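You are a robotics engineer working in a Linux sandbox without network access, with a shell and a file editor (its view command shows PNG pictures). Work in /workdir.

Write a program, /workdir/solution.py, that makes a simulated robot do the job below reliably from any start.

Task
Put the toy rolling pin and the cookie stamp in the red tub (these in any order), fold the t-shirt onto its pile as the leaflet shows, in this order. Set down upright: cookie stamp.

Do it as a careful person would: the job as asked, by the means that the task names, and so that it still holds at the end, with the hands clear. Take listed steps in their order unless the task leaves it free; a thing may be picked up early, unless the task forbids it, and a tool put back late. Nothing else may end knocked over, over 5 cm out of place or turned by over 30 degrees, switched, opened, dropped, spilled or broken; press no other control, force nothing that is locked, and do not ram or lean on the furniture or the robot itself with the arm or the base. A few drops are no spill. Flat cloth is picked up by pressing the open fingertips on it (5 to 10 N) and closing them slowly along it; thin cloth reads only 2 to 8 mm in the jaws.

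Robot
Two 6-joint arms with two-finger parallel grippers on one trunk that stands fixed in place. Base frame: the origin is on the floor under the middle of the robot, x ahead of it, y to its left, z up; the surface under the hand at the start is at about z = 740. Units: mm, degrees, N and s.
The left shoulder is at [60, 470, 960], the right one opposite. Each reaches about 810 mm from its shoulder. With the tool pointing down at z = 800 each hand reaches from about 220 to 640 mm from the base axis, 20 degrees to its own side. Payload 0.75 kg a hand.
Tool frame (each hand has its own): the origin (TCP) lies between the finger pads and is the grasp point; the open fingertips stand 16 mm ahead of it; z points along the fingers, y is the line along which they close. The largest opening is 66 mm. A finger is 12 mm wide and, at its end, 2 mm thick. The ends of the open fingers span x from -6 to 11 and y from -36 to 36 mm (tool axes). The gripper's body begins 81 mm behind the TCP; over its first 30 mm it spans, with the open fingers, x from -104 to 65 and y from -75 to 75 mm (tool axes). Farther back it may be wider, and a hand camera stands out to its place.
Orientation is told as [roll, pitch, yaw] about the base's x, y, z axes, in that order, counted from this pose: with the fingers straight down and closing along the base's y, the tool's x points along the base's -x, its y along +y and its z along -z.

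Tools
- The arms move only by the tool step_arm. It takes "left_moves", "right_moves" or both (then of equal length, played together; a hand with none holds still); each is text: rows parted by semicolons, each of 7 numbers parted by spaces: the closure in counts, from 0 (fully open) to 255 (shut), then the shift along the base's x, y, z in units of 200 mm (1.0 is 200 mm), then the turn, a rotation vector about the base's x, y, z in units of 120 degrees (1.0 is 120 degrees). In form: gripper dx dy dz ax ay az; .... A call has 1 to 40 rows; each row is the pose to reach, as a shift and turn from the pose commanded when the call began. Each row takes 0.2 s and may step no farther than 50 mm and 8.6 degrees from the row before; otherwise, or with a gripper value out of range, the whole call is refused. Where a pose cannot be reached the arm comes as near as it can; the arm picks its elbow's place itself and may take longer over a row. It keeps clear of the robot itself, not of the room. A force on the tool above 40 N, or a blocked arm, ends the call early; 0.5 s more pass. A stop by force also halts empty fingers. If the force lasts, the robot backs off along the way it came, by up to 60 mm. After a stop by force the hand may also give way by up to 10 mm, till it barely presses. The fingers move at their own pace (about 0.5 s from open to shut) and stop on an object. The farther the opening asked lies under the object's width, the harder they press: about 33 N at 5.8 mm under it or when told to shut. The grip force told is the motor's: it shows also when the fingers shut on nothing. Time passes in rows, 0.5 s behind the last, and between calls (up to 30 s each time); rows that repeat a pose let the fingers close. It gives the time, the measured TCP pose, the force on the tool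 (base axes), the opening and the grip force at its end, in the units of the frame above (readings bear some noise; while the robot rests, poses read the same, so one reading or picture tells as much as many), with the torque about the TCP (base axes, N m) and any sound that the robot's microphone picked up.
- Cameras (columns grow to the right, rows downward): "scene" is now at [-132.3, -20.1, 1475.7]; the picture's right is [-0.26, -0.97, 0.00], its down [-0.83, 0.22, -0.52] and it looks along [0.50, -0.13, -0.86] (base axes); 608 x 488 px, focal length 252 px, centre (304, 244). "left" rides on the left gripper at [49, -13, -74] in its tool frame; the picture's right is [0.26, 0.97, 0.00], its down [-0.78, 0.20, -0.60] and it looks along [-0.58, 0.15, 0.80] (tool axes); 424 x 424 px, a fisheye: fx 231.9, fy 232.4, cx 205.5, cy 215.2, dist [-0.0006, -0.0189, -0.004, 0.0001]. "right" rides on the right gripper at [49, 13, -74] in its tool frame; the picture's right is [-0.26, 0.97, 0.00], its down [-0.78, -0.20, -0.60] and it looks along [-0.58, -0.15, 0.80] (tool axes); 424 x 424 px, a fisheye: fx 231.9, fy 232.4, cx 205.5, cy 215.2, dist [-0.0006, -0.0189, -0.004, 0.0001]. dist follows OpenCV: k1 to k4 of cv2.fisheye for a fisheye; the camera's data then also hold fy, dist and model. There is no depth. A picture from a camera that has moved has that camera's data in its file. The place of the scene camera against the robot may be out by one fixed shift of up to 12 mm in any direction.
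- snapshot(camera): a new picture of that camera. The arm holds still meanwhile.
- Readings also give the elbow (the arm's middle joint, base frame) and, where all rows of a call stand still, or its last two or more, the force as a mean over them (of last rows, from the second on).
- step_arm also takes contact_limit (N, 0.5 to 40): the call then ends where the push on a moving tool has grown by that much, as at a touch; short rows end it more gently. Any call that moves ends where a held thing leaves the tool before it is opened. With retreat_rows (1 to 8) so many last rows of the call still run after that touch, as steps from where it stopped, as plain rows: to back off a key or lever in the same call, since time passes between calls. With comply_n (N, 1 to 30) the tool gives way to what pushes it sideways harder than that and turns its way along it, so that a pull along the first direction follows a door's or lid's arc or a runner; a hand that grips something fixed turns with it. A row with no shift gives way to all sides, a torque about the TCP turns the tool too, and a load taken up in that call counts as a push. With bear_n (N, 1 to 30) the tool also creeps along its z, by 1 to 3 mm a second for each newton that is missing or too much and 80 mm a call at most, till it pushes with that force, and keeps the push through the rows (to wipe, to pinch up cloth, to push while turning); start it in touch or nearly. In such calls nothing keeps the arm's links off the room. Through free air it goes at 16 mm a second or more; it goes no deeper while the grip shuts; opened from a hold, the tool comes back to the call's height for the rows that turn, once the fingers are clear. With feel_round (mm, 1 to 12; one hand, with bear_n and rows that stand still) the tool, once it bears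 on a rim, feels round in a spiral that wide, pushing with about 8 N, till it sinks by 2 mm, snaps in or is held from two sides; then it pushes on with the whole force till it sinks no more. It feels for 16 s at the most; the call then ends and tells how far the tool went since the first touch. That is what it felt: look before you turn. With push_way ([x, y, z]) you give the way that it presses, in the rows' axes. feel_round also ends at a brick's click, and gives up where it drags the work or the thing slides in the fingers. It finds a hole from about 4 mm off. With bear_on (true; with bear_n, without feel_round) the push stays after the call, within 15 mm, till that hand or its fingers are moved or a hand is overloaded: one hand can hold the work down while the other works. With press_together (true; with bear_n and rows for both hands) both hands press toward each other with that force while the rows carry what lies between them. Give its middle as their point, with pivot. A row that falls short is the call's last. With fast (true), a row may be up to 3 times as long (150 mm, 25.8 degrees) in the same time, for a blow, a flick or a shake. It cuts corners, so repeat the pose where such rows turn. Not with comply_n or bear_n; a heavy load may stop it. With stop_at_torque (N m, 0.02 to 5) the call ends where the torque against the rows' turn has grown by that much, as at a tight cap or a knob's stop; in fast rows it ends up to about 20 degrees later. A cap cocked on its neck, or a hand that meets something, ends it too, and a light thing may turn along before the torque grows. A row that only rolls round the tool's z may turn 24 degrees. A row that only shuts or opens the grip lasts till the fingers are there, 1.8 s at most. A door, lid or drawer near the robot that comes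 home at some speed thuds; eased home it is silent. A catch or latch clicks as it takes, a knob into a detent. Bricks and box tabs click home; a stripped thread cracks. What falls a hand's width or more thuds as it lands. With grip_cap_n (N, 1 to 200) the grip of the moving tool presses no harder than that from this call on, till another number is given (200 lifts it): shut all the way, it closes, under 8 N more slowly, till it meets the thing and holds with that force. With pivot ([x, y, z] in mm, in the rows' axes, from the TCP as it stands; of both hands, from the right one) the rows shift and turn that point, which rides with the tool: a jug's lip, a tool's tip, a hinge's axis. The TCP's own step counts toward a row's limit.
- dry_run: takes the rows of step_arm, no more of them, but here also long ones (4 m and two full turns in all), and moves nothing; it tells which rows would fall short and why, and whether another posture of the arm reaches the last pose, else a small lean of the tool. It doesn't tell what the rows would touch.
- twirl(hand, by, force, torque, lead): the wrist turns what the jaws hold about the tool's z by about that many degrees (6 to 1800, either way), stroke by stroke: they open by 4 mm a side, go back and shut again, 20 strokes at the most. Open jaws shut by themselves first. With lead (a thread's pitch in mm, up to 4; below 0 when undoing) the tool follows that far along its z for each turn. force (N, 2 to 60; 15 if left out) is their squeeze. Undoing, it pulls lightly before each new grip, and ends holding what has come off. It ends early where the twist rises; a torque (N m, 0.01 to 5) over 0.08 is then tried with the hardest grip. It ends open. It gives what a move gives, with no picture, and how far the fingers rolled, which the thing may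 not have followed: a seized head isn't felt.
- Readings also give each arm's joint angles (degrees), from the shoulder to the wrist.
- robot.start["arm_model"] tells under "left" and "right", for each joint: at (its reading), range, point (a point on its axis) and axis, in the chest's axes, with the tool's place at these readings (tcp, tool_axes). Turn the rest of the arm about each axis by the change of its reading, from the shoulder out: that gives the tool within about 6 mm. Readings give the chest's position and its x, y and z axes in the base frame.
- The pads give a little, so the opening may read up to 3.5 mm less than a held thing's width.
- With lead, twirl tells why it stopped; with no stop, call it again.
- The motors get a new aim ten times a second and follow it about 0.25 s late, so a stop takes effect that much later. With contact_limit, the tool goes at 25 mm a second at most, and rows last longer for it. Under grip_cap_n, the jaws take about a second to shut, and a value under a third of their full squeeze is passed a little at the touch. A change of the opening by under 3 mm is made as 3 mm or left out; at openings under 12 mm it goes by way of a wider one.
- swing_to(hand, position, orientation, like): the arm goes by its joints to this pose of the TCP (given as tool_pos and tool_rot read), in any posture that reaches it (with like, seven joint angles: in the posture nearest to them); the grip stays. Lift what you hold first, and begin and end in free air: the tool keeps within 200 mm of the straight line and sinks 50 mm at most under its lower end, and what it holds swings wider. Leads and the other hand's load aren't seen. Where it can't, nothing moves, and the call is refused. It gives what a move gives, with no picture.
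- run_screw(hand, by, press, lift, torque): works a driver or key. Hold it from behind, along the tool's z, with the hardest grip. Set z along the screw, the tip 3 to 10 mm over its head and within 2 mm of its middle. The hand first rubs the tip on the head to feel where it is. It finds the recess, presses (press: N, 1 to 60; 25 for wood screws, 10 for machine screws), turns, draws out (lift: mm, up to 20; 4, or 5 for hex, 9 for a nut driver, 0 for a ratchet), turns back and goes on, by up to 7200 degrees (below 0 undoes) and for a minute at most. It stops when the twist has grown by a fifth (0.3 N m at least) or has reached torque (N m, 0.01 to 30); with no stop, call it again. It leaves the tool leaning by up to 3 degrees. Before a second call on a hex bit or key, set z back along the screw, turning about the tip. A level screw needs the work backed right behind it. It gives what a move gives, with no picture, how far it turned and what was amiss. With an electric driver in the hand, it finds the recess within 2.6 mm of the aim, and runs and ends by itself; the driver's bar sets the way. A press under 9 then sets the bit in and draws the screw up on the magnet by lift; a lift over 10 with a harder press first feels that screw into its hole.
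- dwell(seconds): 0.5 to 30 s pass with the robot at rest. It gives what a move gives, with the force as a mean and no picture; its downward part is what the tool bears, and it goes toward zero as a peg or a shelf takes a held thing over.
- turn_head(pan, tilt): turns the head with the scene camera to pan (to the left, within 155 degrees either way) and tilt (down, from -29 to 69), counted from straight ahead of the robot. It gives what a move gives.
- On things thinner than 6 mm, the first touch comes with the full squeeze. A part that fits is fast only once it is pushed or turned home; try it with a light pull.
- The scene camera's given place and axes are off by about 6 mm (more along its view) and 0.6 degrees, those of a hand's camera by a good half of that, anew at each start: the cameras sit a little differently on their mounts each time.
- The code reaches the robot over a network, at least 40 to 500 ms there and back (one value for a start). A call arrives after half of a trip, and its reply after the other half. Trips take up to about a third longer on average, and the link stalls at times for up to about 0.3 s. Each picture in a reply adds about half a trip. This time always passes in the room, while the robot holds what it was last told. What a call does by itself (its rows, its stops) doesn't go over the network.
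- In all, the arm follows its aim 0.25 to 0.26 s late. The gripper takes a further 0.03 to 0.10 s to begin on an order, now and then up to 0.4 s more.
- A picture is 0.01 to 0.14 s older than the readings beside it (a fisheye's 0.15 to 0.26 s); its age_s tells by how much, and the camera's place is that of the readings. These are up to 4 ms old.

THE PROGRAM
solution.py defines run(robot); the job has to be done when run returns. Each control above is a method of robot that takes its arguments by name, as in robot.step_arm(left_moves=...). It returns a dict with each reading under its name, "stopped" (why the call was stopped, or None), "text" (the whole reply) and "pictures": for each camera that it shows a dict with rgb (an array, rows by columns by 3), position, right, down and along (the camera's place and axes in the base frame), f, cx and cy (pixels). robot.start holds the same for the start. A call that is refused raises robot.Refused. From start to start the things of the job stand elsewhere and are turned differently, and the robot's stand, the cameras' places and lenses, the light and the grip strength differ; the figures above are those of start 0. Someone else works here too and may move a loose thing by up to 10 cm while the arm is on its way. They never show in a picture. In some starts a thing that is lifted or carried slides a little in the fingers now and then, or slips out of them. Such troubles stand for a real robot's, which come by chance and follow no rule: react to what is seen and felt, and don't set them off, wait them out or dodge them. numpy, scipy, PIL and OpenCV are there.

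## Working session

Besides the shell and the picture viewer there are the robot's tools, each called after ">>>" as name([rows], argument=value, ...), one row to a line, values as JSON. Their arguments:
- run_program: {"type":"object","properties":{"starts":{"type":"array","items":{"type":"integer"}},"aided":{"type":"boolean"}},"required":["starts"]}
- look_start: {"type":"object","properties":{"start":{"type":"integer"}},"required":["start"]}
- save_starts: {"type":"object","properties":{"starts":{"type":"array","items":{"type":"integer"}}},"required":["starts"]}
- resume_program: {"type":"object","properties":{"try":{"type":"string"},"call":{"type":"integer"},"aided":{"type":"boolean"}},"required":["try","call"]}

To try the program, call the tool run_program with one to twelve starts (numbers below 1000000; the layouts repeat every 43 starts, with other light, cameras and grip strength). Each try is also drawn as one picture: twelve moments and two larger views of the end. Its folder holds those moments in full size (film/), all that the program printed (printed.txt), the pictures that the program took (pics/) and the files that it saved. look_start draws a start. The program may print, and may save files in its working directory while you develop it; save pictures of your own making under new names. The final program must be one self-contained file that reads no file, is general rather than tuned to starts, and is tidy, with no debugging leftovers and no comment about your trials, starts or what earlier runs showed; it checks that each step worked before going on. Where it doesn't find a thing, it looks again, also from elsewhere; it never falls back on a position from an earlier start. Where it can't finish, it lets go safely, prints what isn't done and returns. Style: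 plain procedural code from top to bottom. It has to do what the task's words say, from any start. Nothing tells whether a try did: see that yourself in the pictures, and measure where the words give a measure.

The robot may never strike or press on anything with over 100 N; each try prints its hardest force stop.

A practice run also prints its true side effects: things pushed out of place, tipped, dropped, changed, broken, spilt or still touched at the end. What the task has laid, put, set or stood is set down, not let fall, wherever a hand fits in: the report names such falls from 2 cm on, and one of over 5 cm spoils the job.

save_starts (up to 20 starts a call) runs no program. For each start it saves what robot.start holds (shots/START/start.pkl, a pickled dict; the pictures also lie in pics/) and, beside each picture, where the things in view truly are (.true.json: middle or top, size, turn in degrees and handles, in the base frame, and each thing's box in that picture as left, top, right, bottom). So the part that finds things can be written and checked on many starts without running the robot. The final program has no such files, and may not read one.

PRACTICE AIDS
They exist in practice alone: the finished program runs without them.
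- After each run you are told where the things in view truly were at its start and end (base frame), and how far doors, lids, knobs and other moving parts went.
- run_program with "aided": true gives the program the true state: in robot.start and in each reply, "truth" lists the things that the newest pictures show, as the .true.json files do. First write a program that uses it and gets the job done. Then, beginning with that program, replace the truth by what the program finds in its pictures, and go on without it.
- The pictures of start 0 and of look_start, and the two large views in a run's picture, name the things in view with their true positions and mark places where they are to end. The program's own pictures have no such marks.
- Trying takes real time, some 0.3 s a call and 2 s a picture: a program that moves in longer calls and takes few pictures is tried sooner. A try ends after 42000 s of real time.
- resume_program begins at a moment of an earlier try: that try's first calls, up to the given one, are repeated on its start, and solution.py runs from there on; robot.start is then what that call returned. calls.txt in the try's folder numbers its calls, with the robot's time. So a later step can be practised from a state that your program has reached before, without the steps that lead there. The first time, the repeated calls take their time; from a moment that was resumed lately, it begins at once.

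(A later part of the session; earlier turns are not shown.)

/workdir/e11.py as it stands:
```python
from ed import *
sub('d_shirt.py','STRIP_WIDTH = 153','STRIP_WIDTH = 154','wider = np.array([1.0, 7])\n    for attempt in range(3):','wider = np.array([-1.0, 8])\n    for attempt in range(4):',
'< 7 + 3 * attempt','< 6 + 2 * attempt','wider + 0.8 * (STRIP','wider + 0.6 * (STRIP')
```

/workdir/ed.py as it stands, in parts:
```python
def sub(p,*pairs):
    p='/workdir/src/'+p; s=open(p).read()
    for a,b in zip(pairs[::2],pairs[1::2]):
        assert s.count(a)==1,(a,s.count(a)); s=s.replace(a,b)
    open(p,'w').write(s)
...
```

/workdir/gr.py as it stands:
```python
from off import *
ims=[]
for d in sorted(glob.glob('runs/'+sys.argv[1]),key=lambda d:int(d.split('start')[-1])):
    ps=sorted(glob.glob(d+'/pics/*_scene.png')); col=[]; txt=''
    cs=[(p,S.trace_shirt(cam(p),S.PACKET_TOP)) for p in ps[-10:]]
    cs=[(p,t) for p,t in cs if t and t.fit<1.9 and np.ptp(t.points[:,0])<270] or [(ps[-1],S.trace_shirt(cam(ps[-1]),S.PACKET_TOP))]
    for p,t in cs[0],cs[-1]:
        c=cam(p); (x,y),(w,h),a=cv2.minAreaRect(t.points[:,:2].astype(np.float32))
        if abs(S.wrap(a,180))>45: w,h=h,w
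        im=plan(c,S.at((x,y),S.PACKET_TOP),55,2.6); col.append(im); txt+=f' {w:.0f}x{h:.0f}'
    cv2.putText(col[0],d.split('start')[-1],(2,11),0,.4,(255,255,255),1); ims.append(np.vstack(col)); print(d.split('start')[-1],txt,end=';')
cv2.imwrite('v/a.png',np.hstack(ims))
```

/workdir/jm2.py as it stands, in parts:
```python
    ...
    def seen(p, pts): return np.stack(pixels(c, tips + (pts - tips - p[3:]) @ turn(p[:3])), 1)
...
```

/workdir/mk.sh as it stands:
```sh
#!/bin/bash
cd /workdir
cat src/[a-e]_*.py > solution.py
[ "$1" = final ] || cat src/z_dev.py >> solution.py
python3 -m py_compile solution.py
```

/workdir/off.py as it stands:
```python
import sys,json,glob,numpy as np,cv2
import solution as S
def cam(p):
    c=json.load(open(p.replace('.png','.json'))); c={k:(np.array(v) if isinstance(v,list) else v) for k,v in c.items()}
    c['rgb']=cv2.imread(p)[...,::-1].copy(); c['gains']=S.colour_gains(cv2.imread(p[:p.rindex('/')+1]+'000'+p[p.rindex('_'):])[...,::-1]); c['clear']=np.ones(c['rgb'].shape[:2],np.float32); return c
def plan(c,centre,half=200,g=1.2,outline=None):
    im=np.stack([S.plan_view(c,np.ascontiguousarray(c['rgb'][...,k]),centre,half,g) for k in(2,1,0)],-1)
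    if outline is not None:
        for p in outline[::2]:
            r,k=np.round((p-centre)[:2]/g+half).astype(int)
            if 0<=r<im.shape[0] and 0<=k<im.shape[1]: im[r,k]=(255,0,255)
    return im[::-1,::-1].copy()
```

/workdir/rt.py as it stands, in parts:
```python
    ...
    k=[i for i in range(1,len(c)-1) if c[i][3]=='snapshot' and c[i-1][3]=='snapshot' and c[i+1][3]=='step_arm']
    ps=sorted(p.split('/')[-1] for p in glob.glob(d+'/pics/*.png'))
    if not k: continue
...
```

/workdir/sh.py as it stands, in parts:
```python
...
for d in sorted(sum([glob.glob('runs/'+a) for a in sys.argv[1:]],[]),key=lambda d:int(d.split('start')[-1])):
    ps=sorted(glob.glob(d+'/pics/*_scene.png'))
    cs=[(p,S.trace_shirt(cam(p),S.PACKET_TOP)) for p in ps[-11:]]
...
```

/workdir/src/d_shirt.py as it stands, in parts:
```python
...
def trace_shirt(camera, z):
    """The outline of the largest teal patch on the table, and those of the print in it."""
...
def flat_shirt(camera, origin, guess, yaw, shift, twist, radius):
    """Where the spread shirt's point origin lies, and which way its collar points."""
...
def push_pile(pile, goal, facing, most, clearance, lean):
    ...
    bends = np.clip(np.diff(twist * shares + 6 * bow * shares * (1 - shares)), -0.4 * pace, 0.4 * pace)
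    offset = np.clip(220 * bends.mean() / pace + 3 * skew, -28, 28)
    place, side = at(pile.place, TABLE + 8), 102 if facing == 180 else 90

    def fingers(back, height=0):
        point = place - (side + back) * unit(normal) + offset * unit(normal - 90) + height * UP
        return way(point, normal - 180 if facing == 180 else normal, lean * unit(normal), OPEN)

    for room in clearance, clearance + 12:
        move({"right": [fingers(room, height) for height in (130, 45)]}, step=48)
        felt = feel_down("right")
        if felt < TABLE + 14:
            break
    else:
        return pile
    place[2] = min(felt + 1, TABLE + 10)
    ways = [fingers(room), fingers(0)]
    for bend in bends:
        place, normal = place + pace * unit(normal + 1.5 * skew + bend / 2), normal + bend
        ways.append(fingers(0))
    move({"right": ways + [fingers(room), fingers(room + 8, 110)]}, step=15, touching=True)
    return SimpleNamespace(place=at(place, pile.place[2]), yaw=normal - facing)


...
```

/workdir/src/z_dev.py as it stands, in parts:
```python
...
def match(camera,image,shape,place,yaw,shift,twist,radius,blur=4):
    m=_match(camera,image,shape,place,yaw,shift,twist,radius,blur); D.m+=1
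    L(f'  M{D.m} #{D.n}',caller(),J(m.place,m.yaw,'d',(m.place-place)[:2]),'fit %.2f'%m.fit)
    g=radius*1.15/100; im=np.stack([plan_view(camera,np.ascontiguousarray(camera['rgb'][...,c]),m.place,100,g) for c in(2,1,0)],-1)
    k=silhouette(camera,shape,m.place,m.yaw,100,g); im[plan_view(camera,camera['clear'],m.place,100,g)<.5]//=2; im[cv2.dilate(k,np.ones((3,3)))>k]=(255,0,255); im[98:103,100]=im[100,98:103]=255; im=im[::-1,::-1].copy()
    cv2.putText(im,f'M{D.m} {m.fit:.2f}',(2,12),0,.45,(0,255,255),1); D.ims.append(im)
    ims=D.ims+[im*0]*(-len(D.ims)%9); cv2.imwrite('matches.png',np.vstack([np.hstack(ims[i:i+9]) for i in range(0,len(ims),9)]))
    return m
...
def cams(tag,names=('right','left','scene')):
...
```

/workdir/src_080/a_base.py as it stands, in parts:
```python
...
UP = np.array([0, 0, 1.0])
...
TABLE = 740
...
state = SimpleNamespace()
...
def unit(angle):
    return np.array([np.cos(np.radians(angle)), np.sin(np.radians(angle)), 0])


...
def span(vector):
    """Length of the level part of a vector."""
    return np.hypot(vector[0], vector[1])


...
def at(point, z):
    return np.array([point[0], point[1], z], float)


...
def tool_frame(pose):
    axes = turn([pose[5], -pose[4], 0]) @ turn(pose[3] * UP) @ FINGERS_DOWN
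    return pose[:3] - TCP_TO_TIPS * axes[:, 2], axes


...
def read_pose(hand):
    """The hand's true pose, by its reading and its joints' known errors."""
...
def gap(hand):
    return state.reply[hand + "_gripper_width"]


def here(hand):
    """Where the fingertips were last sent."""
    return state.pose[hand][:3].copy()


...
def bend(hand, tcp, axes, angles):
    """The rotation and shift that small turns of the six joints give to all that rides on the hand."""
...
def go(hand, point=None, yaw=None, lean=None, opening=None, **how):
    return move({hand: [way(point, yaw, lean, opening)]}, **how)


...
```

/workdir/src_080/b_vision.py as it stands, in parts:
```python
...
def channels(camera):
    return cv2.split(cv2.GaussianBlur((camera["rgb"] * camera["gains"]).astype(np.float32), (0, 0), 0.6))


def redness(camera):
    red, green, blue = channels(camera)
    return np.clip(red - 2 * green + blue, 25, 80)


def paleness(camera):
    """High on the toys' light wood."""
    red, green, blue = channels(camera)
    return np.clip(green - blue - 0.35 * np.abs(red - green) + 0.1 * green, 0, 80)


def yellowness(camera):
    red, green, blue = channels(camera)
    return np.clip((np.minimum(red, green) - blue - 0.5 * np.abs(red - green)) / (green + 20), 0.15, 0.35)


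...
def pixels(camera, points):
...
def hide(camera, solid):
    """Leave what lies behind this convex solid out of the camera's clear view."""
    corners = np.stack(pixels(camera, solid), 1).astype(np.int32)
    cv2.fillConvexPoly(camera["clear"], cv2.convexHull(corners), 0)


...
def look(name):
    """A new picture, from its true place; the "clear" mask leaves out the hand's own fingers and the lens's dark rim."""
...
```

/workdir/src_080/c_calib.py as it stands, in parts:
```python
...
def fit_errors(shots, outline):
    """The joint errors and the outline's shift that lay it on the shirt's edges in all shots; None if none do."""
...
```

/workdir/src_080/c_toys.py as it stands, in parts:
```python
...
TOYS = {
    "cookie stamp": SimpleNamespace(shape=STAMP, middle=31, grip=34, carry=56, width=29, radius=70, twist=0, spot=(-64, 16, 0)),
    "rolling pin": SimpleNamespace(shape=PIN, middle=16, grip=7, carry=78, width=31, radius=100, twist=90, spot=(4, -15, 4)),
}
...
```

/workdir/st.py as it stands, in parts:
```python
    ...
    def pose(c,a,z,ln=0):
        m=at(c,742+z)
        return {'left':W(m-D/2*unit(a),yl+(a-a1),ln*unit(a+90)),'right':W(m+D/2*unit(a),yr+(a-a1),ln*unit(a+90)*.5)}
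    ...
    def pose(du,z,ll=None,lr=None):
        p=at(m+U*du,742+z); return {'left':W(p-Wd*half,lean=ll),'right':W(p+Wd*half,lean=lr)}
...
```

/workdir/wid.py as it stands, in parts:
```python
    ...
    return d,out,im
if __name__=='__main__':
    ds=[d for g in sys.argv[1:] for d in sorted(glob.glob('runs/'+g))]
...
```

View /workdir/runs/097_start220/film.png

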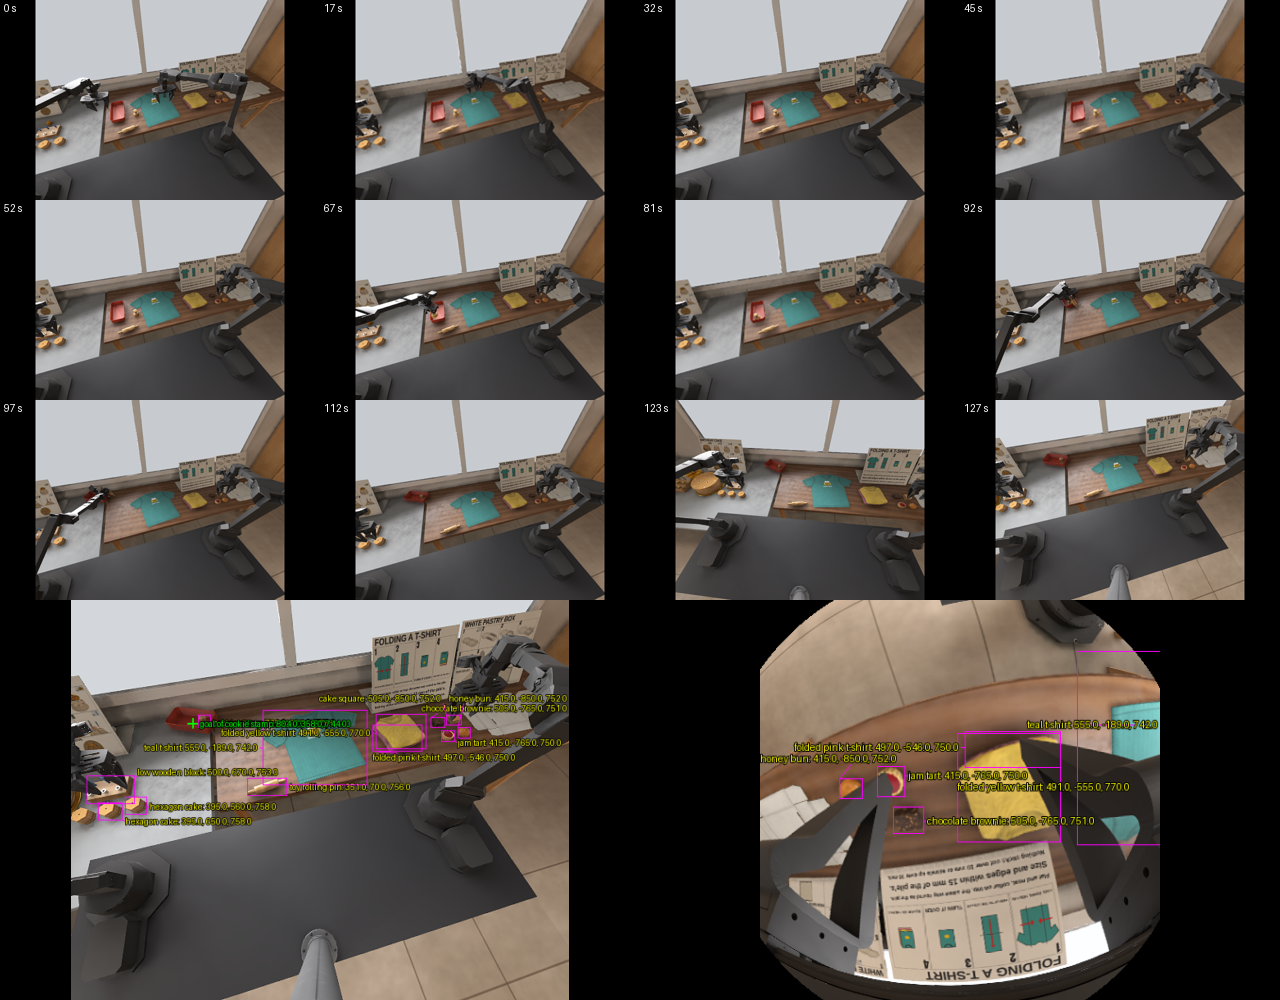

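```bash
cd /workdir && cp -r src src_097; python3 gr.py '097_*'; echo; ls runs/097_start220/pics | grep png | sed 's/.png//' | tr '\n' ' '; awk '{printf "%s:%s%s ",$1,$2,substr($4,2,1)}' runs/097_start220/calls.txt
```

```text
216  190x173 189x178;220  365x433 365x433;221  195x175 194x177;223  191x167 195x168;225  199x193 199x203;229  204x171 206x183;232  198x166 197x169;236  203x166 215x166;237  194x203 196x217;240  201x198 199x198;242  366x151 366x151;244  194x174 199x174;
000_left 000_right 000_scene 002_scene 004_left 007_left 011_right 013_right 017_scene 019_left 022_scene 024_left 027_scene 029_left 032_scene 034_left 037_scene 039_left 042_scene 044_left 049_scene 055_scene 057_left 060_scene 062_left 067_scene 069_scene 071_scene 073_scene 075_scene 082_scene 084_left 087_scene 089_scene 091_scene 093_scene 095_scene 1:2.9t 2:3.0n 3:6.6t 4:6.7n 5:9.9t 6:9.9n 7:13.7t 8:16.8t 9:16.9n 10:20.7t 11:20.8n 12:24.2t 13:26.0t 14:26.0n 15:29.1t 16:29.2n 17:32.0t 18:32.1n 19:35.6t 20:35.7n 21:38.9t 22:39.0n 23:42.1t 24:42.1n 25:45.0t 26:45.0n 27:48.5t 28:48.6n 29:51.8t 30:51.9n 31:55.0t 32:55.0n 33:58.0t 34:58.0n 35:61.5t 36:61.5n 37:63.0t 38:64.4t 39:66.7t 40:66.8n 41:68.4t 42:69.5t 43:72.2t 44:74.5t 45:74.6n 46:77.7t 47:77.8n 48:80.6t 49:80.7n 50:84.3t 51:84.3n 52:85.8t 53:87.2t 54:90.3t 55:90.4n 56:92.2t 57:92.2n 58:94.0t 59:94.0n 60:96.2t 61:96.3n 62:97.2t 63:97.4n 64:105.6t 65:106.8t 66:108.6t 67:112.0t 68:112.1n 69:116.6t 70:116.6n 71:119.8t 72:119.9n 73:121.5u 74:121.5n 75:123.2u 76:123.3n 77:125.2u 78:125.2n 79:126.9u 80:127.0n 
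```

```bash
cd /workdir && python3 - <<'E'
from off import *
d='runs/097_start220/pics/'
top=[];bot=[]
for n in '017 022 027 032 037 042 049 055 067 069'.split():
    im=plan(cam(d+n+'_scene.png'),S.at((520,110),765),60,4.2); cv2.putText(im,n,(2,11),0,.4,(255,255,255),1); top.append(im)
for n in '024 034 044 057 060 062'.split():
    p=glob.glob(d+n+'_*.png')[0]; im=cv2.resize(cv2.imread(p)[::-1,::-1],(242,242),interpolation=cv2.INTER_AREA); cv2.putText(im,n,(2,11),0,.4,(255,255,255),1)
    if 'left' in p: bot.append(im)
cv2.imwrite('v/a.png',np.vstack([np.hstack(top),np.hstack(bot)]))
E
```

```text
(no output)
```

View /workdir/v/a.png

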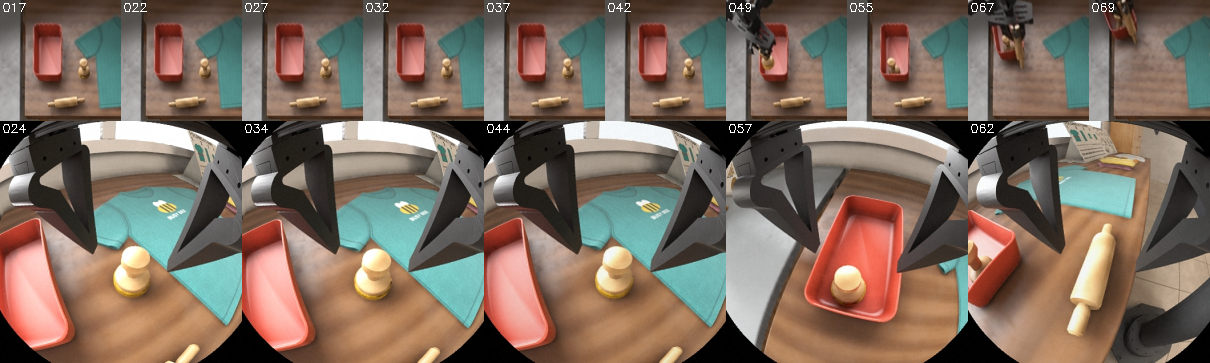

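```bash
cd /workdir && ./mk.sh && echo "L('  G',gap('left'),J(read_pose('left'))); cams('a',('left',))" > q/a && python3 - <<'E'
from off import *
d='runs/097_start220/pics/'
ims=[]
for n in '060 067 069 071'.split():
    im=cv2.imread(d+n+'_scene.png')[205:325,150:270]; ims.append(cv2.resize(im,None,fx=2.5,fy=2.5,interpolation=cv2.INTER_CUBIC))
cv2.imwrite('v/b.png',np.hstack(ims))
for n,name,p,y in ('024','cookie stamp',(492,11,771),0),('034','cookie stamp',(492,11,771),0),('044','cookie stamp',(492,11,771),0),('062','rolling pin',(355,86,756),-82):
    c=cam(d+n+'_left.png'); t=S.TOYS[name]; m=S.match(c,S.paleness(c),t.shape,np.array(p,float),y,45,t.twist/4,t.radius); print(n,m.place.round(),round(m.yaw),round(m.fit,2),c['gains'].round(2))
    if n in('024','062'): ims.append(cv2.resize(cv2.cvtColor((S.paleness(c)*3).astype(np.uint8),8)[::-1,::-1],(300,300),interpolation=cv2.INTER_AREA))
cv2.imwrite('v/b.png',np.vstack([np.hstack(ims[:3]),np.hstack(ims[3:])]))
E
```

```text
024 [492.   7. 771.] 0 0.59 [0.98 1.   1.03]
034 [493.   6. 771.] 0 0.6 [0.98 1.   1.03]
044 [493.   6. 771.] 0 0.64 [0.98 1.   1.03]
062 [354.  80. 756.] -78 0.62 [0.98 1.   1.03]
```

View /workdir/v/b.png

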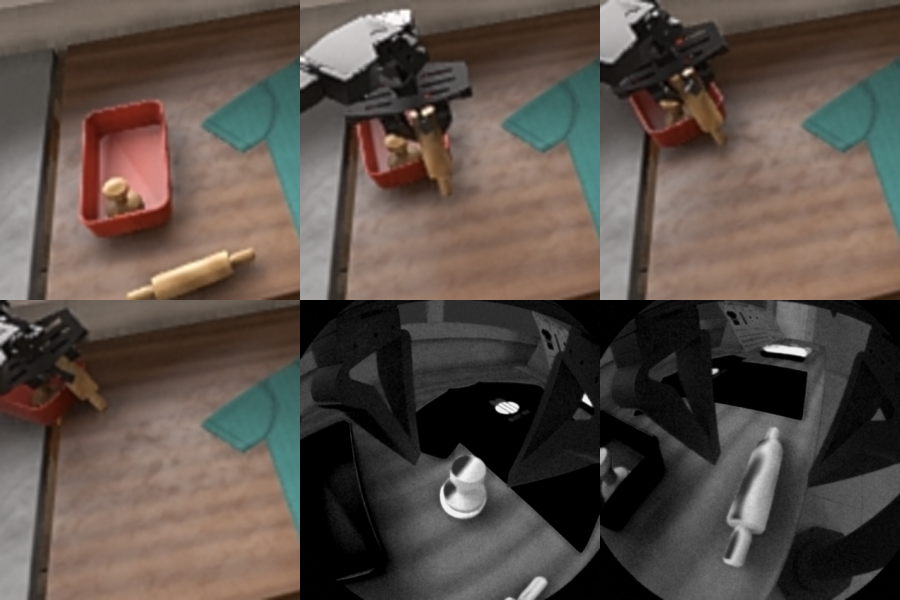

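```bash
cd /workdir && cat > q/a <<'E'
state.pose['left'][6]=0; p=here('left'); y=state.pose['left'][3]; ims=[]
def shot():
    c=look('left'); L('  G',gap('left'),J(read_pose('left'),D.T.get('toy rolling pin',{}).get('centre',0))); ims.append(cv2.resize(c['rgb'][::-1,::-1,::-1],(240,240),interpolation=cv2.INTER_AREA))
shot()
for z,yy in (785,.9*y),(825,.75*y),(825,.4*y),(825,0):
    go('left',at(p,z),yy,13*unit(yy),step=30); shot()
cv2.imwrite('cam_a.png',np.hstack(ims))
E
```

```text
(no output)
```

>>> resume_program(try="097_start220", call=53, aided=true)

```text
start 220: the program ran to its end; ended at 93 s after 12 calls; force stops 0; side effects: kid pin is still touched; picture: runs/098_start220/film.png
truly, at the start (base frame, mm): toy rolling pin middle [355.0, 86.0, 756.0], turned -82.0 degrees; kid tub top [555.0, 160.0, 744.0], turned -90.0 degrees; cookie stamp middle [492.0, 11.0, 771.0], turned -60.0 degrees; teal t-shirt middle [555.0, -189.0, 742.0], its own corners (two of the hem, then the upper outer ends) [[337.0, -57.0, 742.0], [364.0, -357.0, 743.0], [676.0, -410.0, 743.0], [635.0, 49.0, 743.0]], the middle of its top edge [734.0, -174.0, 742.0], 100% lying open; red tub middle [555.0, 160.0, 762.0], turned -90.0 degrees; hexagon cake middle [395.0, 560.0, 758.0], turned -90.0 degrees; folded yellow t-shirt middle [491.0, -555.0, 770.0], turned -83.0 degrees; folded pink t-shirt middle [497.0, -546.0, 750.0], turned -85.0 degrees
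truly, at the end (base frame, mm): toy rolling pin middle [340.0, 75.0, 837.0], turned -3.0 degrees; teal t-shirt middle [555.0, -189.0, 742.0], its own corners (two of the hem, then the upper outer ends) [[337.0, -57.0, 742.0], [364.0, -357.0, 743.0], [676.0, -410.0, 743.0], [635.0, 49.0, 743.0]], the middle of its top edge [734.0, -174.0, 742.0], 100% lying open; red tub middle [555.0, 160.0, 762.0], turned -90.0 degrees; folded yellow t-shirt middle [491.0, -555.0, 770.0], turned -83.0 degrees; jam tart middle [415.0, -765.0, 750.0], turned -90.0 degrees; folded pink t-shirt middle [497.0, -546.0, 750.0], turned -85.0 degrees; chocolate brownie middle [505.0, -765.0, 751.0], turned -95.0 degrees; honey bun middle [415.0, -850.0, 752.0], turned -90.0 degrees; cake square middle [505.0, -850.0, 752.0], turned -86.0 degrees
```

```bash
cd /workdir && grep -E '^  G|TROUBLE' runs/098_start220/log.txt | cut -c1-200
```

```text
  G 29.6 [353,72,740,-80,3,-12,30] [353,86,756]
  G 29.6 [348,79,772,-72,3,-11,30] [346,93,787]
  G 29.6 [353,72,823,-60,5,-10,30] [348,85,839]
  G 29.6 [354,70,829,-32,9,-7,30] [344,80,843]
  G 29.6 [352,71,823,0,11,-1,30] [340,75,837]
```

View /workdir/runs/098_start220/cam_a.png

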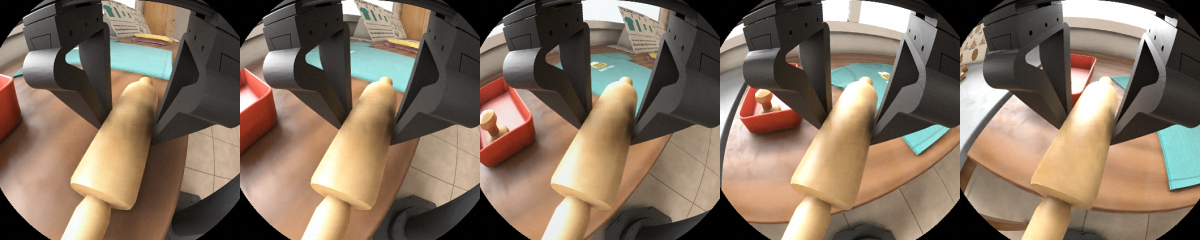

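```bash
cd /workdir && cat > q/a <<'E'
state.pose['left'][6]=0; ims=[]
def shot():
    c=look('left'); L('  G',gap('left'),J(read_pose('left'),*[D.T.get(k,{}).get('centre',0) for k in('toy rolling pin','cookie stamp','red tub')])); ims.append(cv2.resize(c['rgb'][::-1,::-1,::-1],(300,300),interpolation=cv2.INTER_AREA))
shot(); go('left',here('left')+UP*90); shot()
cv2.imwrite('cam_a.png',np.hstack(ims))
E
```

```text
(no output)
```

>>> resume_program(try="097_start220", call=54, aided=true)

```text
start 220: the program ran to its end; ended at 92 s after 6 calls; force stops 0; side effects: kid pin is still touched; picture: runs/099_start220/film.png
truly, at the start (base frame, mm): toy rolling pin middle [355.0, 86.0, 756.0], turned -82.0 degrees; kid tub top [555.0, 160.0, 744.0], turned -90.0 degrees; cookie stamp middle [492.0, 11.0, 771.0], turned -60.0 degrees; teal t-shirt middle [555.0, -189.0, 742.0], its own corners (two of the hem, then the upper outer ends) [[337.0, -57.0, 742.0], [364.0, -357.0, 743.0], [676.0, -410.0, 743.0], [635.0, 49.0, 743.0]], the middle of its top edge [734.0, -174.0, 742.0], 100% lying open; red tub middle [555.0, 160.0, 762.0], turned -90.0 degrees; hexagon cake middle [395.0, 560.0, 758.0], turned -90.0 degrees; folded yellow t-shirt middle [491.0, -555.0, 770.0], turned -83.0 degrees; folded pink t-shirt middle [497.0, -546.0, 750.0], turned -85.0 degrees
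truly, at the end (base frame, mm): toy rolling pin middle [550.0, 145.0, 908.0], turned 1.0 degrees; kid tub top [555.0, 160.0, 744.0], turned -90.0 degrees; cookie stamp middle [490.0, 168.0, 775.0], turned -44.0 degrees; teal t-shirt middle [555.0, -189.0, 742.0], its own corners (two of the hem, then the upper outer ends) [[337.0, -57.0, 742.0], [364.0, -357.0, 743.0], [676.0, -410.0, 743.0], [635.0, 49.0, 743.0]], the middle of its top edge [734.0, -174.0, 742.0], 100% lying open; red tub middle [555.0, 160.0, 762.0], turned -90.0 degrees; folded yellow t-shirt middle [491.0, -555.0, 770.0], turned -83.0 degrees; jam tart middle [415.0, -765.0, 750.0], turned -90.0 degrees; folded pink t-shirt middle [497.0, -546.0, 750.0], turned -85.0 degrees; chocolate brownie middle [505.0, -765.0, 751.0], turned -95.0 degrees; honey bun middle [415.0, -850.0, 752.0], turned -90.0 degrees; cake square middle [505.0, -850.0, 752.0], turned -86.0 degrees
```

```bash
cd /workdir && grep -E '^  G|TROUBLE' runs/099_start220/log.txt | cut -c1-200
```

```text
  G 29.6 [562,142,817,5,13,3,30] [550,144,831] [490,168,775] [555,160,762]
  G 29.6 [562,144,894,6,13,3,30] [550,145,908] [490,168,775] [555,160,762]
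```

View /workdir/runs/099_start220/cam_a.png

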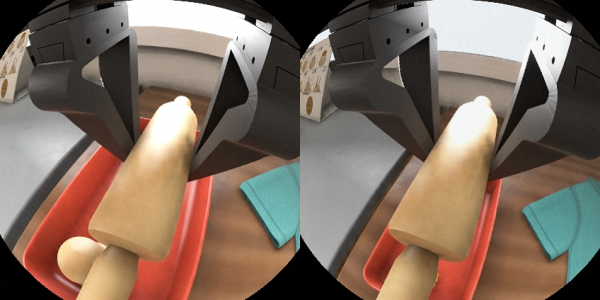

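```bash
cd /workdir && ls runs/099_start220/pics | tr '\n' ' '; python3 - <<'E'
from off import *
ims=[]
for p in ['runs/097_start220/pics/067_scene.png','runs/097_start220/pics/069_scene.png',sorted(glob.glob('runs/099_start220/pics/*_scene.png'))[0]]:
    im=cv2.imread(p)[205:305,150:250]; ims.append(cv2.resize(im,None,fx=4,fy=4,interpolation=cv2.INTER_CUBIC))
cv2.imwrite('v/b.png',np.hstack(ims))
E
ls runs/097_start220/film | tr '\n' ' '; cat runs/097_start220/pics/067_scene.json | head -c 400
```

```text
071_scene.json 071_scene.png 072_left.json 072_left.png 073_right.json 073_right.png 074_left.json 074_left.png 076_left.json 076_left.png 00_0s.png 01_17s.png 02_32s.png 03_45s.png 04_52s.png 05_67s.png 06_81s.png 07_92s.png 08_97s.png 09_112s.png 10_123s.png 11_127s.png {"position": [-117.5, -26.8, 1495.6], "right": [-0.2871, -0.9579, 0.0], "down": [-0.6828, 0.2046, -0.7014], "along": [0.6718, -0.2013, -0.7128], "f": 259.7, "cx": 304.0, "cy": 244.0, "age_s": 0.035}
```

View /workdir/v/b.png

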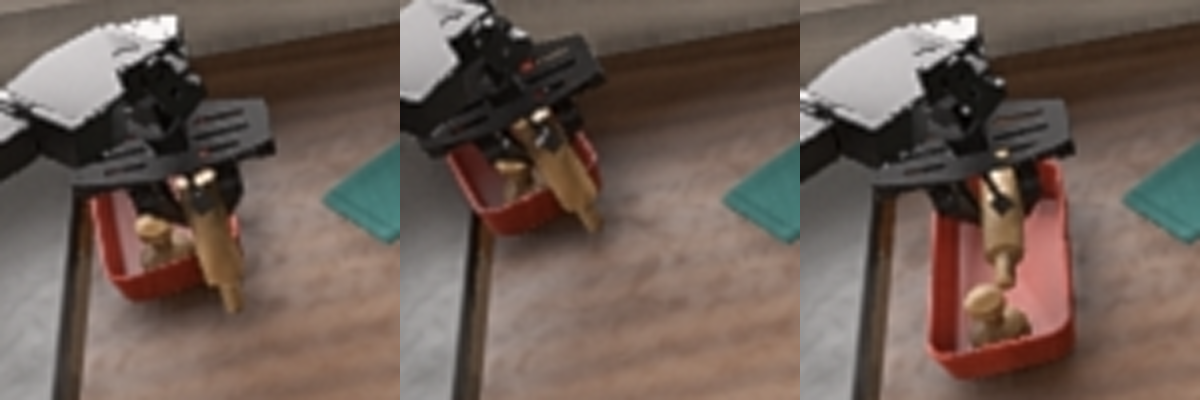

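```bash
cd /workdir && python3 - <<'E'
from off import *
from scipy.optimize import least_squares
c=cam('runs/097_start220/pics/067_scene.png')
z=lambda p:np.array(S.pixels(c,np.array(p,float)))*4-(600,820)+2
print('level: centre',z((550,144,831)).round(),'tip',z((470,143,833)).round(),'barrel end',z((503,143,832)).round())
for s in 0,10,20,30:
    print(s,[(t,z(np.array((555,144,831))-(80+s)*np.array((np.cos(np.radians(t)),0,np.sin(np.radians(t))))).round().tolist()) for t in(20,35,50,65)])
E
grep -l "carry_to_tub.* w [0-9]\.[0-9] " runs/*/log.txt | tr '\n' ' '; grep -h "carry_to_tub.* w " runs/*/log.txt | grep -v ' w [23][0-9]\.' | cut -c1-150 | head -8
```

```text
level: centre [202. 211.] tip [205. 281.] barrel end [204. 251.]
0 [(20, [213.0, 294.0]), (35, [219.0, 298.0]), (50, [223.0, 296.0]), (65, [226.0, 289.0])]
10 [(20, [215.0, 305.0]), (35, [221.0, 310.0]), (50, [226.0, 308.0]), (65, [229.0, 299.0])]
20 [(20, [216.0, 317.0]), (35, [223.0, 322.0]), (50, [229.0, 319.0]), (65, [232.0, 308.0])]
30 [(20, [218.0, 328.0]), (35, [226.0, 333.0]), (50, [231.0, 330.0]), (65, [235.0, 318.0])]
```

```bash
cd /workdir && python3 - <<'E'
from off import *
d='runs/097_start242/pics/'; ps=sorted(glob.glob(d+'*_scene.png')); ims=[]; g=(420,-520); sh=260
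k=[i for i,p in enumerate(ps) if S.trace_shirt(cam(p),750).fit<3 and int(p.split('/')[-1][:3])>70][0]
for p in ps[k+1:]:
    c=cam(p); m=S.match(c,S.yellowness(c),S.PILE,S.at(g,768),0,sh,50,150); g,sh=m.place,100; n=p.split('/')[-1][:3]
    print(n,m.place[:2].round().astype(int).tolist(),round(m.yaw-2.5),round(m.fit,2),end='; ')
    im=plan(c,S.at((490,-400),760),75,4.4)[25:126]; cv2.putText(im,n,(2,11),0,.4,(255,255,255),1); ims.append(im)
ims=ims[:24]; ims+=[ims[0]*0]*(-len(ims)%8)
cv2.imwrite('v/a.png',np.vstack([np.hstack(ims[i:i+8]) for i in range(0,len(ims),8)]))
E
awk '$1>78&&$1<135{printf "%s:%d%s ",$1,$2,substr($4,2,1)}' runs/097_start242/calls.txt
```

```text
087 [542, -576] 24 0.45; 090 [539, -576] 25 0.92; 091 [539, -576] 25 0.9; 098 [539, -576] 25 0.91; 105 [539, -576] 25 0.9; 112 [539, -576] 25 0.91; 119 [539, -576] 25 0.9; 126 [539, -576] 25 0.91; 133 [539, -576] 25 0.9; 140 [539, -576] 27 0.9; 146 [537, -576] 26 0.92; 153 [537, -578] 27 0.9; 159 [537, -578] 27 0.9; 165 [537, -578] 27 0.9; 171 [537, -578] 27 0.9; 177 [537, -578] 26 0.91; 183 [537, -578] 27 0.9; 189 [537, -578] 25 0.91; 195 [537, -578] 27 0.9; 201 [537, -578] 27 0.9; 207 [537, -578] 25 0.9; 213 [537, -578] 27 0.9; 219 [537, -578] 25 0.91; 225 [537, -578] 27 0.89; 231 [537, -578] 27 0.9; 237 [537, -578] 27 0.89; 243 [537, -578] 25 0.91; 244 [537, -578] 27 0.9; 79:158t 80:158n 81:163t 82:164t 83:166t 84:168t 85:172t 86:172n 87:177t 88:178t 89:181t 90:182t 91:187t 92:187n 93:191t 94:193t 95:195t 96:196t 97:201t 98:201n 99:205t 100:207t 101:209t 102:210t 103:215t 104:215n 105:219t 106:221t 107:223t 108:224t 109:229t 110:229n 111:233t 112:235t 113:237t 114:238t 115:243t 116:243n 117:247t 118:248t 119:250t 120:252t 121:255t 122:255n 123:260t 124:261t 125:263t 126:265t 127:269t 128:269n 129:274t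 130:275t 131:277t 132:279t 133:283t 134:284n 
```

View /workdir/v/a.png

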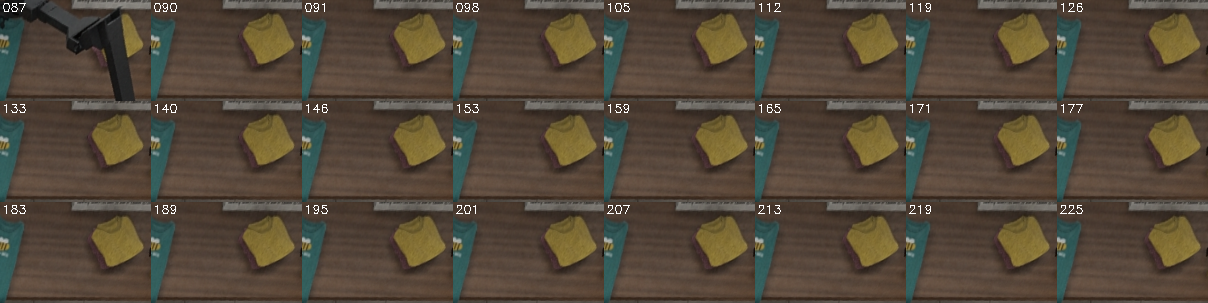

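```bash
cd /workdir && cat > q/a <<'E'
L('  G',J(read_pose('right'),state.reply['right_wrist_force'],state.reply['right_joint angles']),state.reply['stopped']); cams('a',('right','scene'))
for z in 4,8,12,16: go('right',here('right')-4*UP,step=12,touching=True)
E
```

```text
(no output)
```

>>> resume_program(try="097_start242", call=82)

```text
start 242: the program ran to its end; ended at 170 s after 9 calls; force stops 1, the hardest at 40 N; side effects: none; picture: runs/100_start242/film.png
truly, at the start (base frame, mm): toy rolling pin middle [357.0, 127.0, 756.0], turned -95.0 degrees; kid tub top [555.0, 160.0, 744.0], turned -90.0 degrees; cookie stamp middle [508.0, 2.0, 771.0], turned -89.0 degrees; teal t-shirt middle [555.0, -190.0, 742.0], its own corners (two of the hem, then the upper outer ends) [[337.0, -57.0, 742.0], [364.0, -357.0, 743.0], [676.0, -410.0, 743.0], [636.0, 49.0, 743.0]], the middle of its top edge [734.0, -174.0, 742.0], 100% lying open; red tub middle [555.0, 160.0, 762.0], turned -90.0 degrees
truly, at the end (base frame, mm): toy rolling pin middle [552.0, 137.0, 760.0], turned 3.0 degrees; kid tub top [555.0, 152.0, 744.0], turned -90.0 degrees; cookie stamp middle [487.0, 169.0, 775.0], turned -79.0 degrees; teal t-shirt middle [474.0, -64.0, 746.0], its own corners (two of the hem, then the upper outer ends) [[294.0, 12.0, 733.0], [298.0, -38.0, 708.0], [568.0, -19.0, 741.0], [566.0, -153.0, 755.0]], the middle of its top edge [642.0, -111.0, 742.0], 49% lying open; chocolate brownie middle [505.0, -765.0, 751.0], turned -95.0 degrees; folded yellow t-shirt middle [538.0, -572.0, 770.0], turned -64.0 degrees; folded pink t-shirt middle [540.0, -562.0, 750.0], turned -67.0 degrees; cake square middle [505.0, -850.0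, 752.0], turned -86.0 degrees; jam tart middle [415.0, -765.0, 750.0], turned -90.0 degrees; t-shirt leaflet middle [788.0, -603.0, 873.0], turned -90.0 degrees; honey bun middle [415.0, -850.0, 752.0], turned -90.0 degrees; white pastry box inner wall middle [490.0, -952.0, 741.0], turned to 0.0 degrees (shut 90.0, open 0.0); hexagon cake middle [395.0, 560.0, 758.0], turned -90.0 degrees; white pastry box front wall middle [490.0, -1007.0, 741.0], turned to -0.0 degrees (shut 90.0, open 0.0); hexagon cake middle [395.0, 650.0, 758.0], turned -90.0 degrees; white pastry box right front ear middle [384.0, -1006.0, 741.0], turned to -0.0 degrees (shut 90.0, open 0.0)
truly, parts that move: white pastry box inner wall turns from 90 (shut) to 0 (open) degrees: 0 at the start, 0 to 0 on the way, 0 at the end; white pastry box wall top turns from 90 (shut) to 0 (open) degrees: -0 at the start, -0 to -0 on the way, -0 at the end; white pastry box left front ear turns from 90 (shut) to 0 (open) degrees: -0 at the start, -0 to -0 on the way, -0 at the end; white pastry box front wall turns from 90 (shut) to 0 (open) degrees: -0 at the start, -0 to -0 on the way, -0 at the end; white pastry box right front ear turns from 90 (shut) to 0 (open) degrees: -0 at the start, -0 to -0 on the way, -0 at the end
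```

```bash
cd /workdir && grep -E '^  G|TROUBLE|^#|!' runs/100_start242/log.txt | cut -c1-200; python3 -c "
import cv2,numpy as np
cv2.imwrite('v/a.png',np.hstack(np.split(cv2.imread('runs/100_start242/cam_a.png'),2)))"; grep -h "feel_down" runs/06[0-6]*/log.txt | awk '{gsub(/[][,]/," "); print $8,$15,$19}' | python3 -c "
import sys,numpy as np
a=np.array([[float(x) for x in l.split()] for l in sys.stdin if len(l.split())==3])
for z in sorted(set(a[:,0])): b=a[a[:,0]==z]; print(z,len(b),'e',np.percentile(b[:,1],[0,10,50,90,100]),'F',np.percentile(b[:,2],[0,10,50,90,100]))"
```

```text
  G [589,-688,743,115,-2,6,66] [-6,1,14] [-24,65,0,40,5,80,-140] None
#3 167 [392]  r [589,-688,739,115,-2,6] e [0,-1,3] F [-23,9,27] w 65.9 q [-24,65,0,39,5,80,-140] 
#4 168 [393]  r [589,-688,735,115,-2,6] e [0,0,8] F [-9,5,4] w 65.9 q [-24,65,0,39,5,80,-139] !! stopped in row 1 (right hand): the force on the tool passed its limit at 40 N (the readings are from af
#5 169 [393]  r [589,-688,739,114,-2,6] e [0,0,4] F [-10,4,9] w 65.9 q [-24,65,0,39,5,80,-139] 
#6 170 [394]  r [589,-688,735,114,-2,6] e [0,0,8] F [-10,5,10] w 65.9 q [-24,65,0,39,5,80,-139] 
736.0 7 e [1. 1. 2. 6. 6.] F [ 6.   7.2 10.  19.8 21. ]
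740.0 42 e [-1.  0.  2.  5.  7.] F [ 2.  6. 12. 16. 22.]
744.0 91 e [-4. -2.  0.  2.  4.] F [ 2.  3.  8. 13. 17.]
748.0 102 e [-5. -3. -1.  1.  4.] F [ 1.   2.   3.   7.9 19. ]
```

View /workdir/v/a.png

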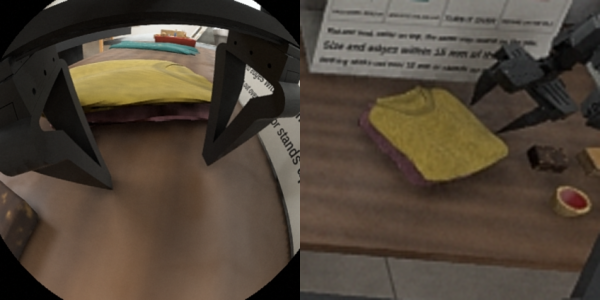

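```bash
cd /workdir && cat > oc.py <<'E'
from off import *
from types import SimpleNamespace
def frame(c,h):
    s=1 if h=='left' else -1
    T=np.array([[.26*s,.97,0],[-.78,.20*s,-.60],[-.58,.15*s,.80]]); u,_,v=np.linalg.svd(T); T=u@v
    R=np.array([c['right'],c['down'],c['along']]).T@T
    return c['position']-R@np.array([49,-13*s,-74]),R
def calib(d):
    ps=sorted(glob.glob(d+'/pics/*.png')); sc=[p for p in ps if 'scene' in p][1]
    shirt=S.flat_shirt(cam(sc),(200,0),S.at((500,-150),0),0,250,45,300); shots=[]
    for p in [p for p in ps if p>sc and 'scene' not in p][:4]:
        h=p.split('_')[-1][:-4]; c=cam(p); f=frame(c,h)
        c['clear']=np.pad(np.ones_like(c['rgb'][3:-3,3:-3,0],np.float32),3)*cv2.erode((cv2.blur(c['rgb'].max(2),(5,5))>=14).astype(np.uint8),np.ones((15,15)))
        for side in -1,1:
            sec=[[(x,side*(33+y),z) for x in(b,fr) for y in(-3,t)] for z,b,fr,t in S.FINGER]
            for a,b in zip(sec,sec[1:]): S.hide(c,f[0]+np.array(a+b)@f[1].T)
        shots.append((h,f,c))
    return S.fit_errors(shots,shirt.outlines[0])
if __name__=='__main__':
  for d in sorted(sum([glob.glob('runs/'+a) for a in sys.argv[1:]],[])):
    e=calib(d)
    if e is None: print(d,None); continue
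    t,a=S.tool_frame(np.array([589,-688,743,115,-2,6,66.])); R,s=S.bend('right',t,a,e[6:12]); tip=t+16*a[:,2]
    print(d[5:],str(e[:14].round(2).tolist()).replace(' ',''),(R@tip+s-tip).round())
E
python3 oc.py 097_start242 081_start199 081_start194
```

```text
081_start194 [-0.36,0.06,-0.13,2.43,-0.01,-2.68,0.1,0.05,-0.62,0.4,0.39,-0.67,-10.03,1.93] [3. 1. 4.]
081_start199 [-0.75,0.31,0.03,0.37,-0.52,-0.4,-1.07,-0.21,-0.12,5.05,0.63,-2.03,2.13,-0.51] [2. 8. 1.]
097_start242 [-0.46,0.27,0.02,0.11,-0.23,0.78,-1.01,0.63,-0.72,5.22,1.49,-1.25,-4.82,1.03] [ 5.  8. 13.]
```

```bash
cd /workdir && python3 - <<'E'
from ed import *
sub('d_shirt.py','''    for room in clearance, clearance + 12:
''','''    for room, highest in (clearance, TABLE + 14), (clearance + 12, TABLE + 25):
''','''        if felt < TABLE + 14:
''','''        if felt < highest:
''','place[2] = min(felt + 1, TABLE + 10)','place[2] = felt + np.clip(TABLE + 10 - felt, -1, 1)')
E
./mk.sh final; cat > pf.py <<'E'
from oc import *
from multiprocessing import Pool
def P(k,lo):
    def f(c):
        r,g,b=S.channels(c); return np.clip(g-b-.35*np.abs(r-g)+.1*g+k*np.maximum(g-lo,0),0,80)
    return f
V=[P(0,0),P(1,210),P(1,190),P(.6,170),P(2,215)]
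def fingers(c,w):
    f=frame(c,'left'); c['clear']=np.pad(np.ones_like(c['rgb'][3:-3,3:-3,0],np.float32),3)*cv2.erode((cv2.blur(c['rgb'].max(2),(5,5))>=14).astype(np.uint8),np.ones((15,15)))
    for side in -1,1:
        sec=[[(x,side*(w/2+y),z) for x in(b,fr) for y in(-3,t)] for z,b,fr,t in S.FINGER]
        for a,b in zip(sec,sec[1:]): S.hide(c,f[0]+np.array(a+b)@f[1].T)
    return f
def one(d):
    ps=[p for p in sorted(glob.glob(d+'/pics/*.png'))]; out=[]; seen=set()
    for i,p in enumerate(ps[8:26],8):
        if 'left' not in p or 'scene' not in ps[i-1] or 'left' not in ps[i-2]: continue
        c=cam(p); t,R=fingers(c,58)
        if t[2]>850: continue
        name='rolling pin' if t[2]<827 else 'cookie stamp'
        if name in seen: continue
        seen.add(name); toy=S.TOYS[name]; sc=cam(ps[i-1]); tub=S.match(sc,S.redness(sc),S.TUB,S.at((500,150),785),0,300,90,150)
        a=[S.match(sc,f(sc),toy.shape,S.at(tub.place-(60,60,0),740+toy.middle),0,240,toy.twist,toy.radius) for f in V]
        b=[S.match(c,f(c),toy.shape,a[0].place,a[0].yaw,45,toy.twist/4,toy.radius) for f in V]
        out.append((d[-3:],name[0],[m.fit for m in a],[m.fit for m in b],[S.span(m.place-a[0].place) for m in a],[S.span(m.place-b[0].place) for m in b]))
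    return out
if __name__=='__main__':
    R=sum(Pool(os.cpu_count() if (os:=__import__('os')) else 1).map(one,sum([glob.glob(f'runs/{k}_*') for k in('067','068','081','097')],[])),[]) if 0 else sum(Pool(4).map(one,sum([glob.glob(f'runs/{k}_*') for k in('067','068','081','097')],[])),[])
    for n in 'cr':
        for k,l in (2,'scene'),(3,'hand'):
            a=np.array([r[k] for r in R if r[1]==n]); print(n,l,len(a)); print(np.sort(a,0)[[0,1,2,5,len(a)//2]].round(2).T.tolist()); print(' moved',np.array([r[k+2] for r in R if r[1]==n]).max(0).round())
    print([(r[0],r[1],np.round(r[3],2).tolist()) for r in R if min(r[3])<.68])
E
sed -i 's/R=sum(Pool(os.*if 0 else /R=/' pf.py; time python3 pf.py
```

```text
c scene 46
[[0.76, 0.76, 0.8, 0.83, 0.86], [0.74, 0.75, 0.78, 0.8, 0.85], [0.7, 0.74, 0.75, 0.76, 0.85], [0.71, 0.72, 0.74, 0.75, 0.83], [0.74, 0.75, 0.79, 0.8, 0.85]]
 moved [0. 1. 1. 2. 1.]
c hand 46
[[0.59, 0.69, 0.7, 0.73, 0.83], [0.73, 0.76, 0.77, 0.79, 0.82], [0.73, 0.73, 0.76, 0.78, 0.81], [0.73, 0.74, 0.76, 0.78, 0.82], [0.73, 0.76, 0.76, 0.78, 0.82]]
 moved [0. 2. 2. 2. 2.]
r scene 46
[[0.72, 0.73, 0.74, 0.79, 0.85], [0.45, 0.69, 0.7, 0.72, 0.85], [0.68, 0.68, 0.68, 0.69, 0.83], [0.45, 0.66, 0.67, 0.68, 0.8], [0.46, 0.68, 0.7, 0.71, 0.85]]
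 moved [  0. 238.   2. 238. 238.]
r hand 46
[[0.62, 0.67, 0.7, 0.74, 0.83], [0.68, 0.7, 0.71, 0.73, 0.81], [0.67, 0.68, 0.68, 0.71, 0.81], [0.67, 0.68, 0.7, 0.71, 0.82], [0.66, 0.68, 0.7, 0.73, 0.81]]
 moved [ 0. 14. 14. 14. 14.]
[('198', 'r', [0.67, 0.72, 0.73, 0.74, 0.71]), ('216', 'r', [0.75, 0.75, 0.68, 0.67, 0.75]), ('220', 'c', [0.59, 0.82, 0.83, 0.82, 0.84]), ('220', 'r', [0.62, 0.71, 0.67, 0.72, 0.66])]
real	1m5.368s
user	2m8.493s
sys	0m0.878s
```

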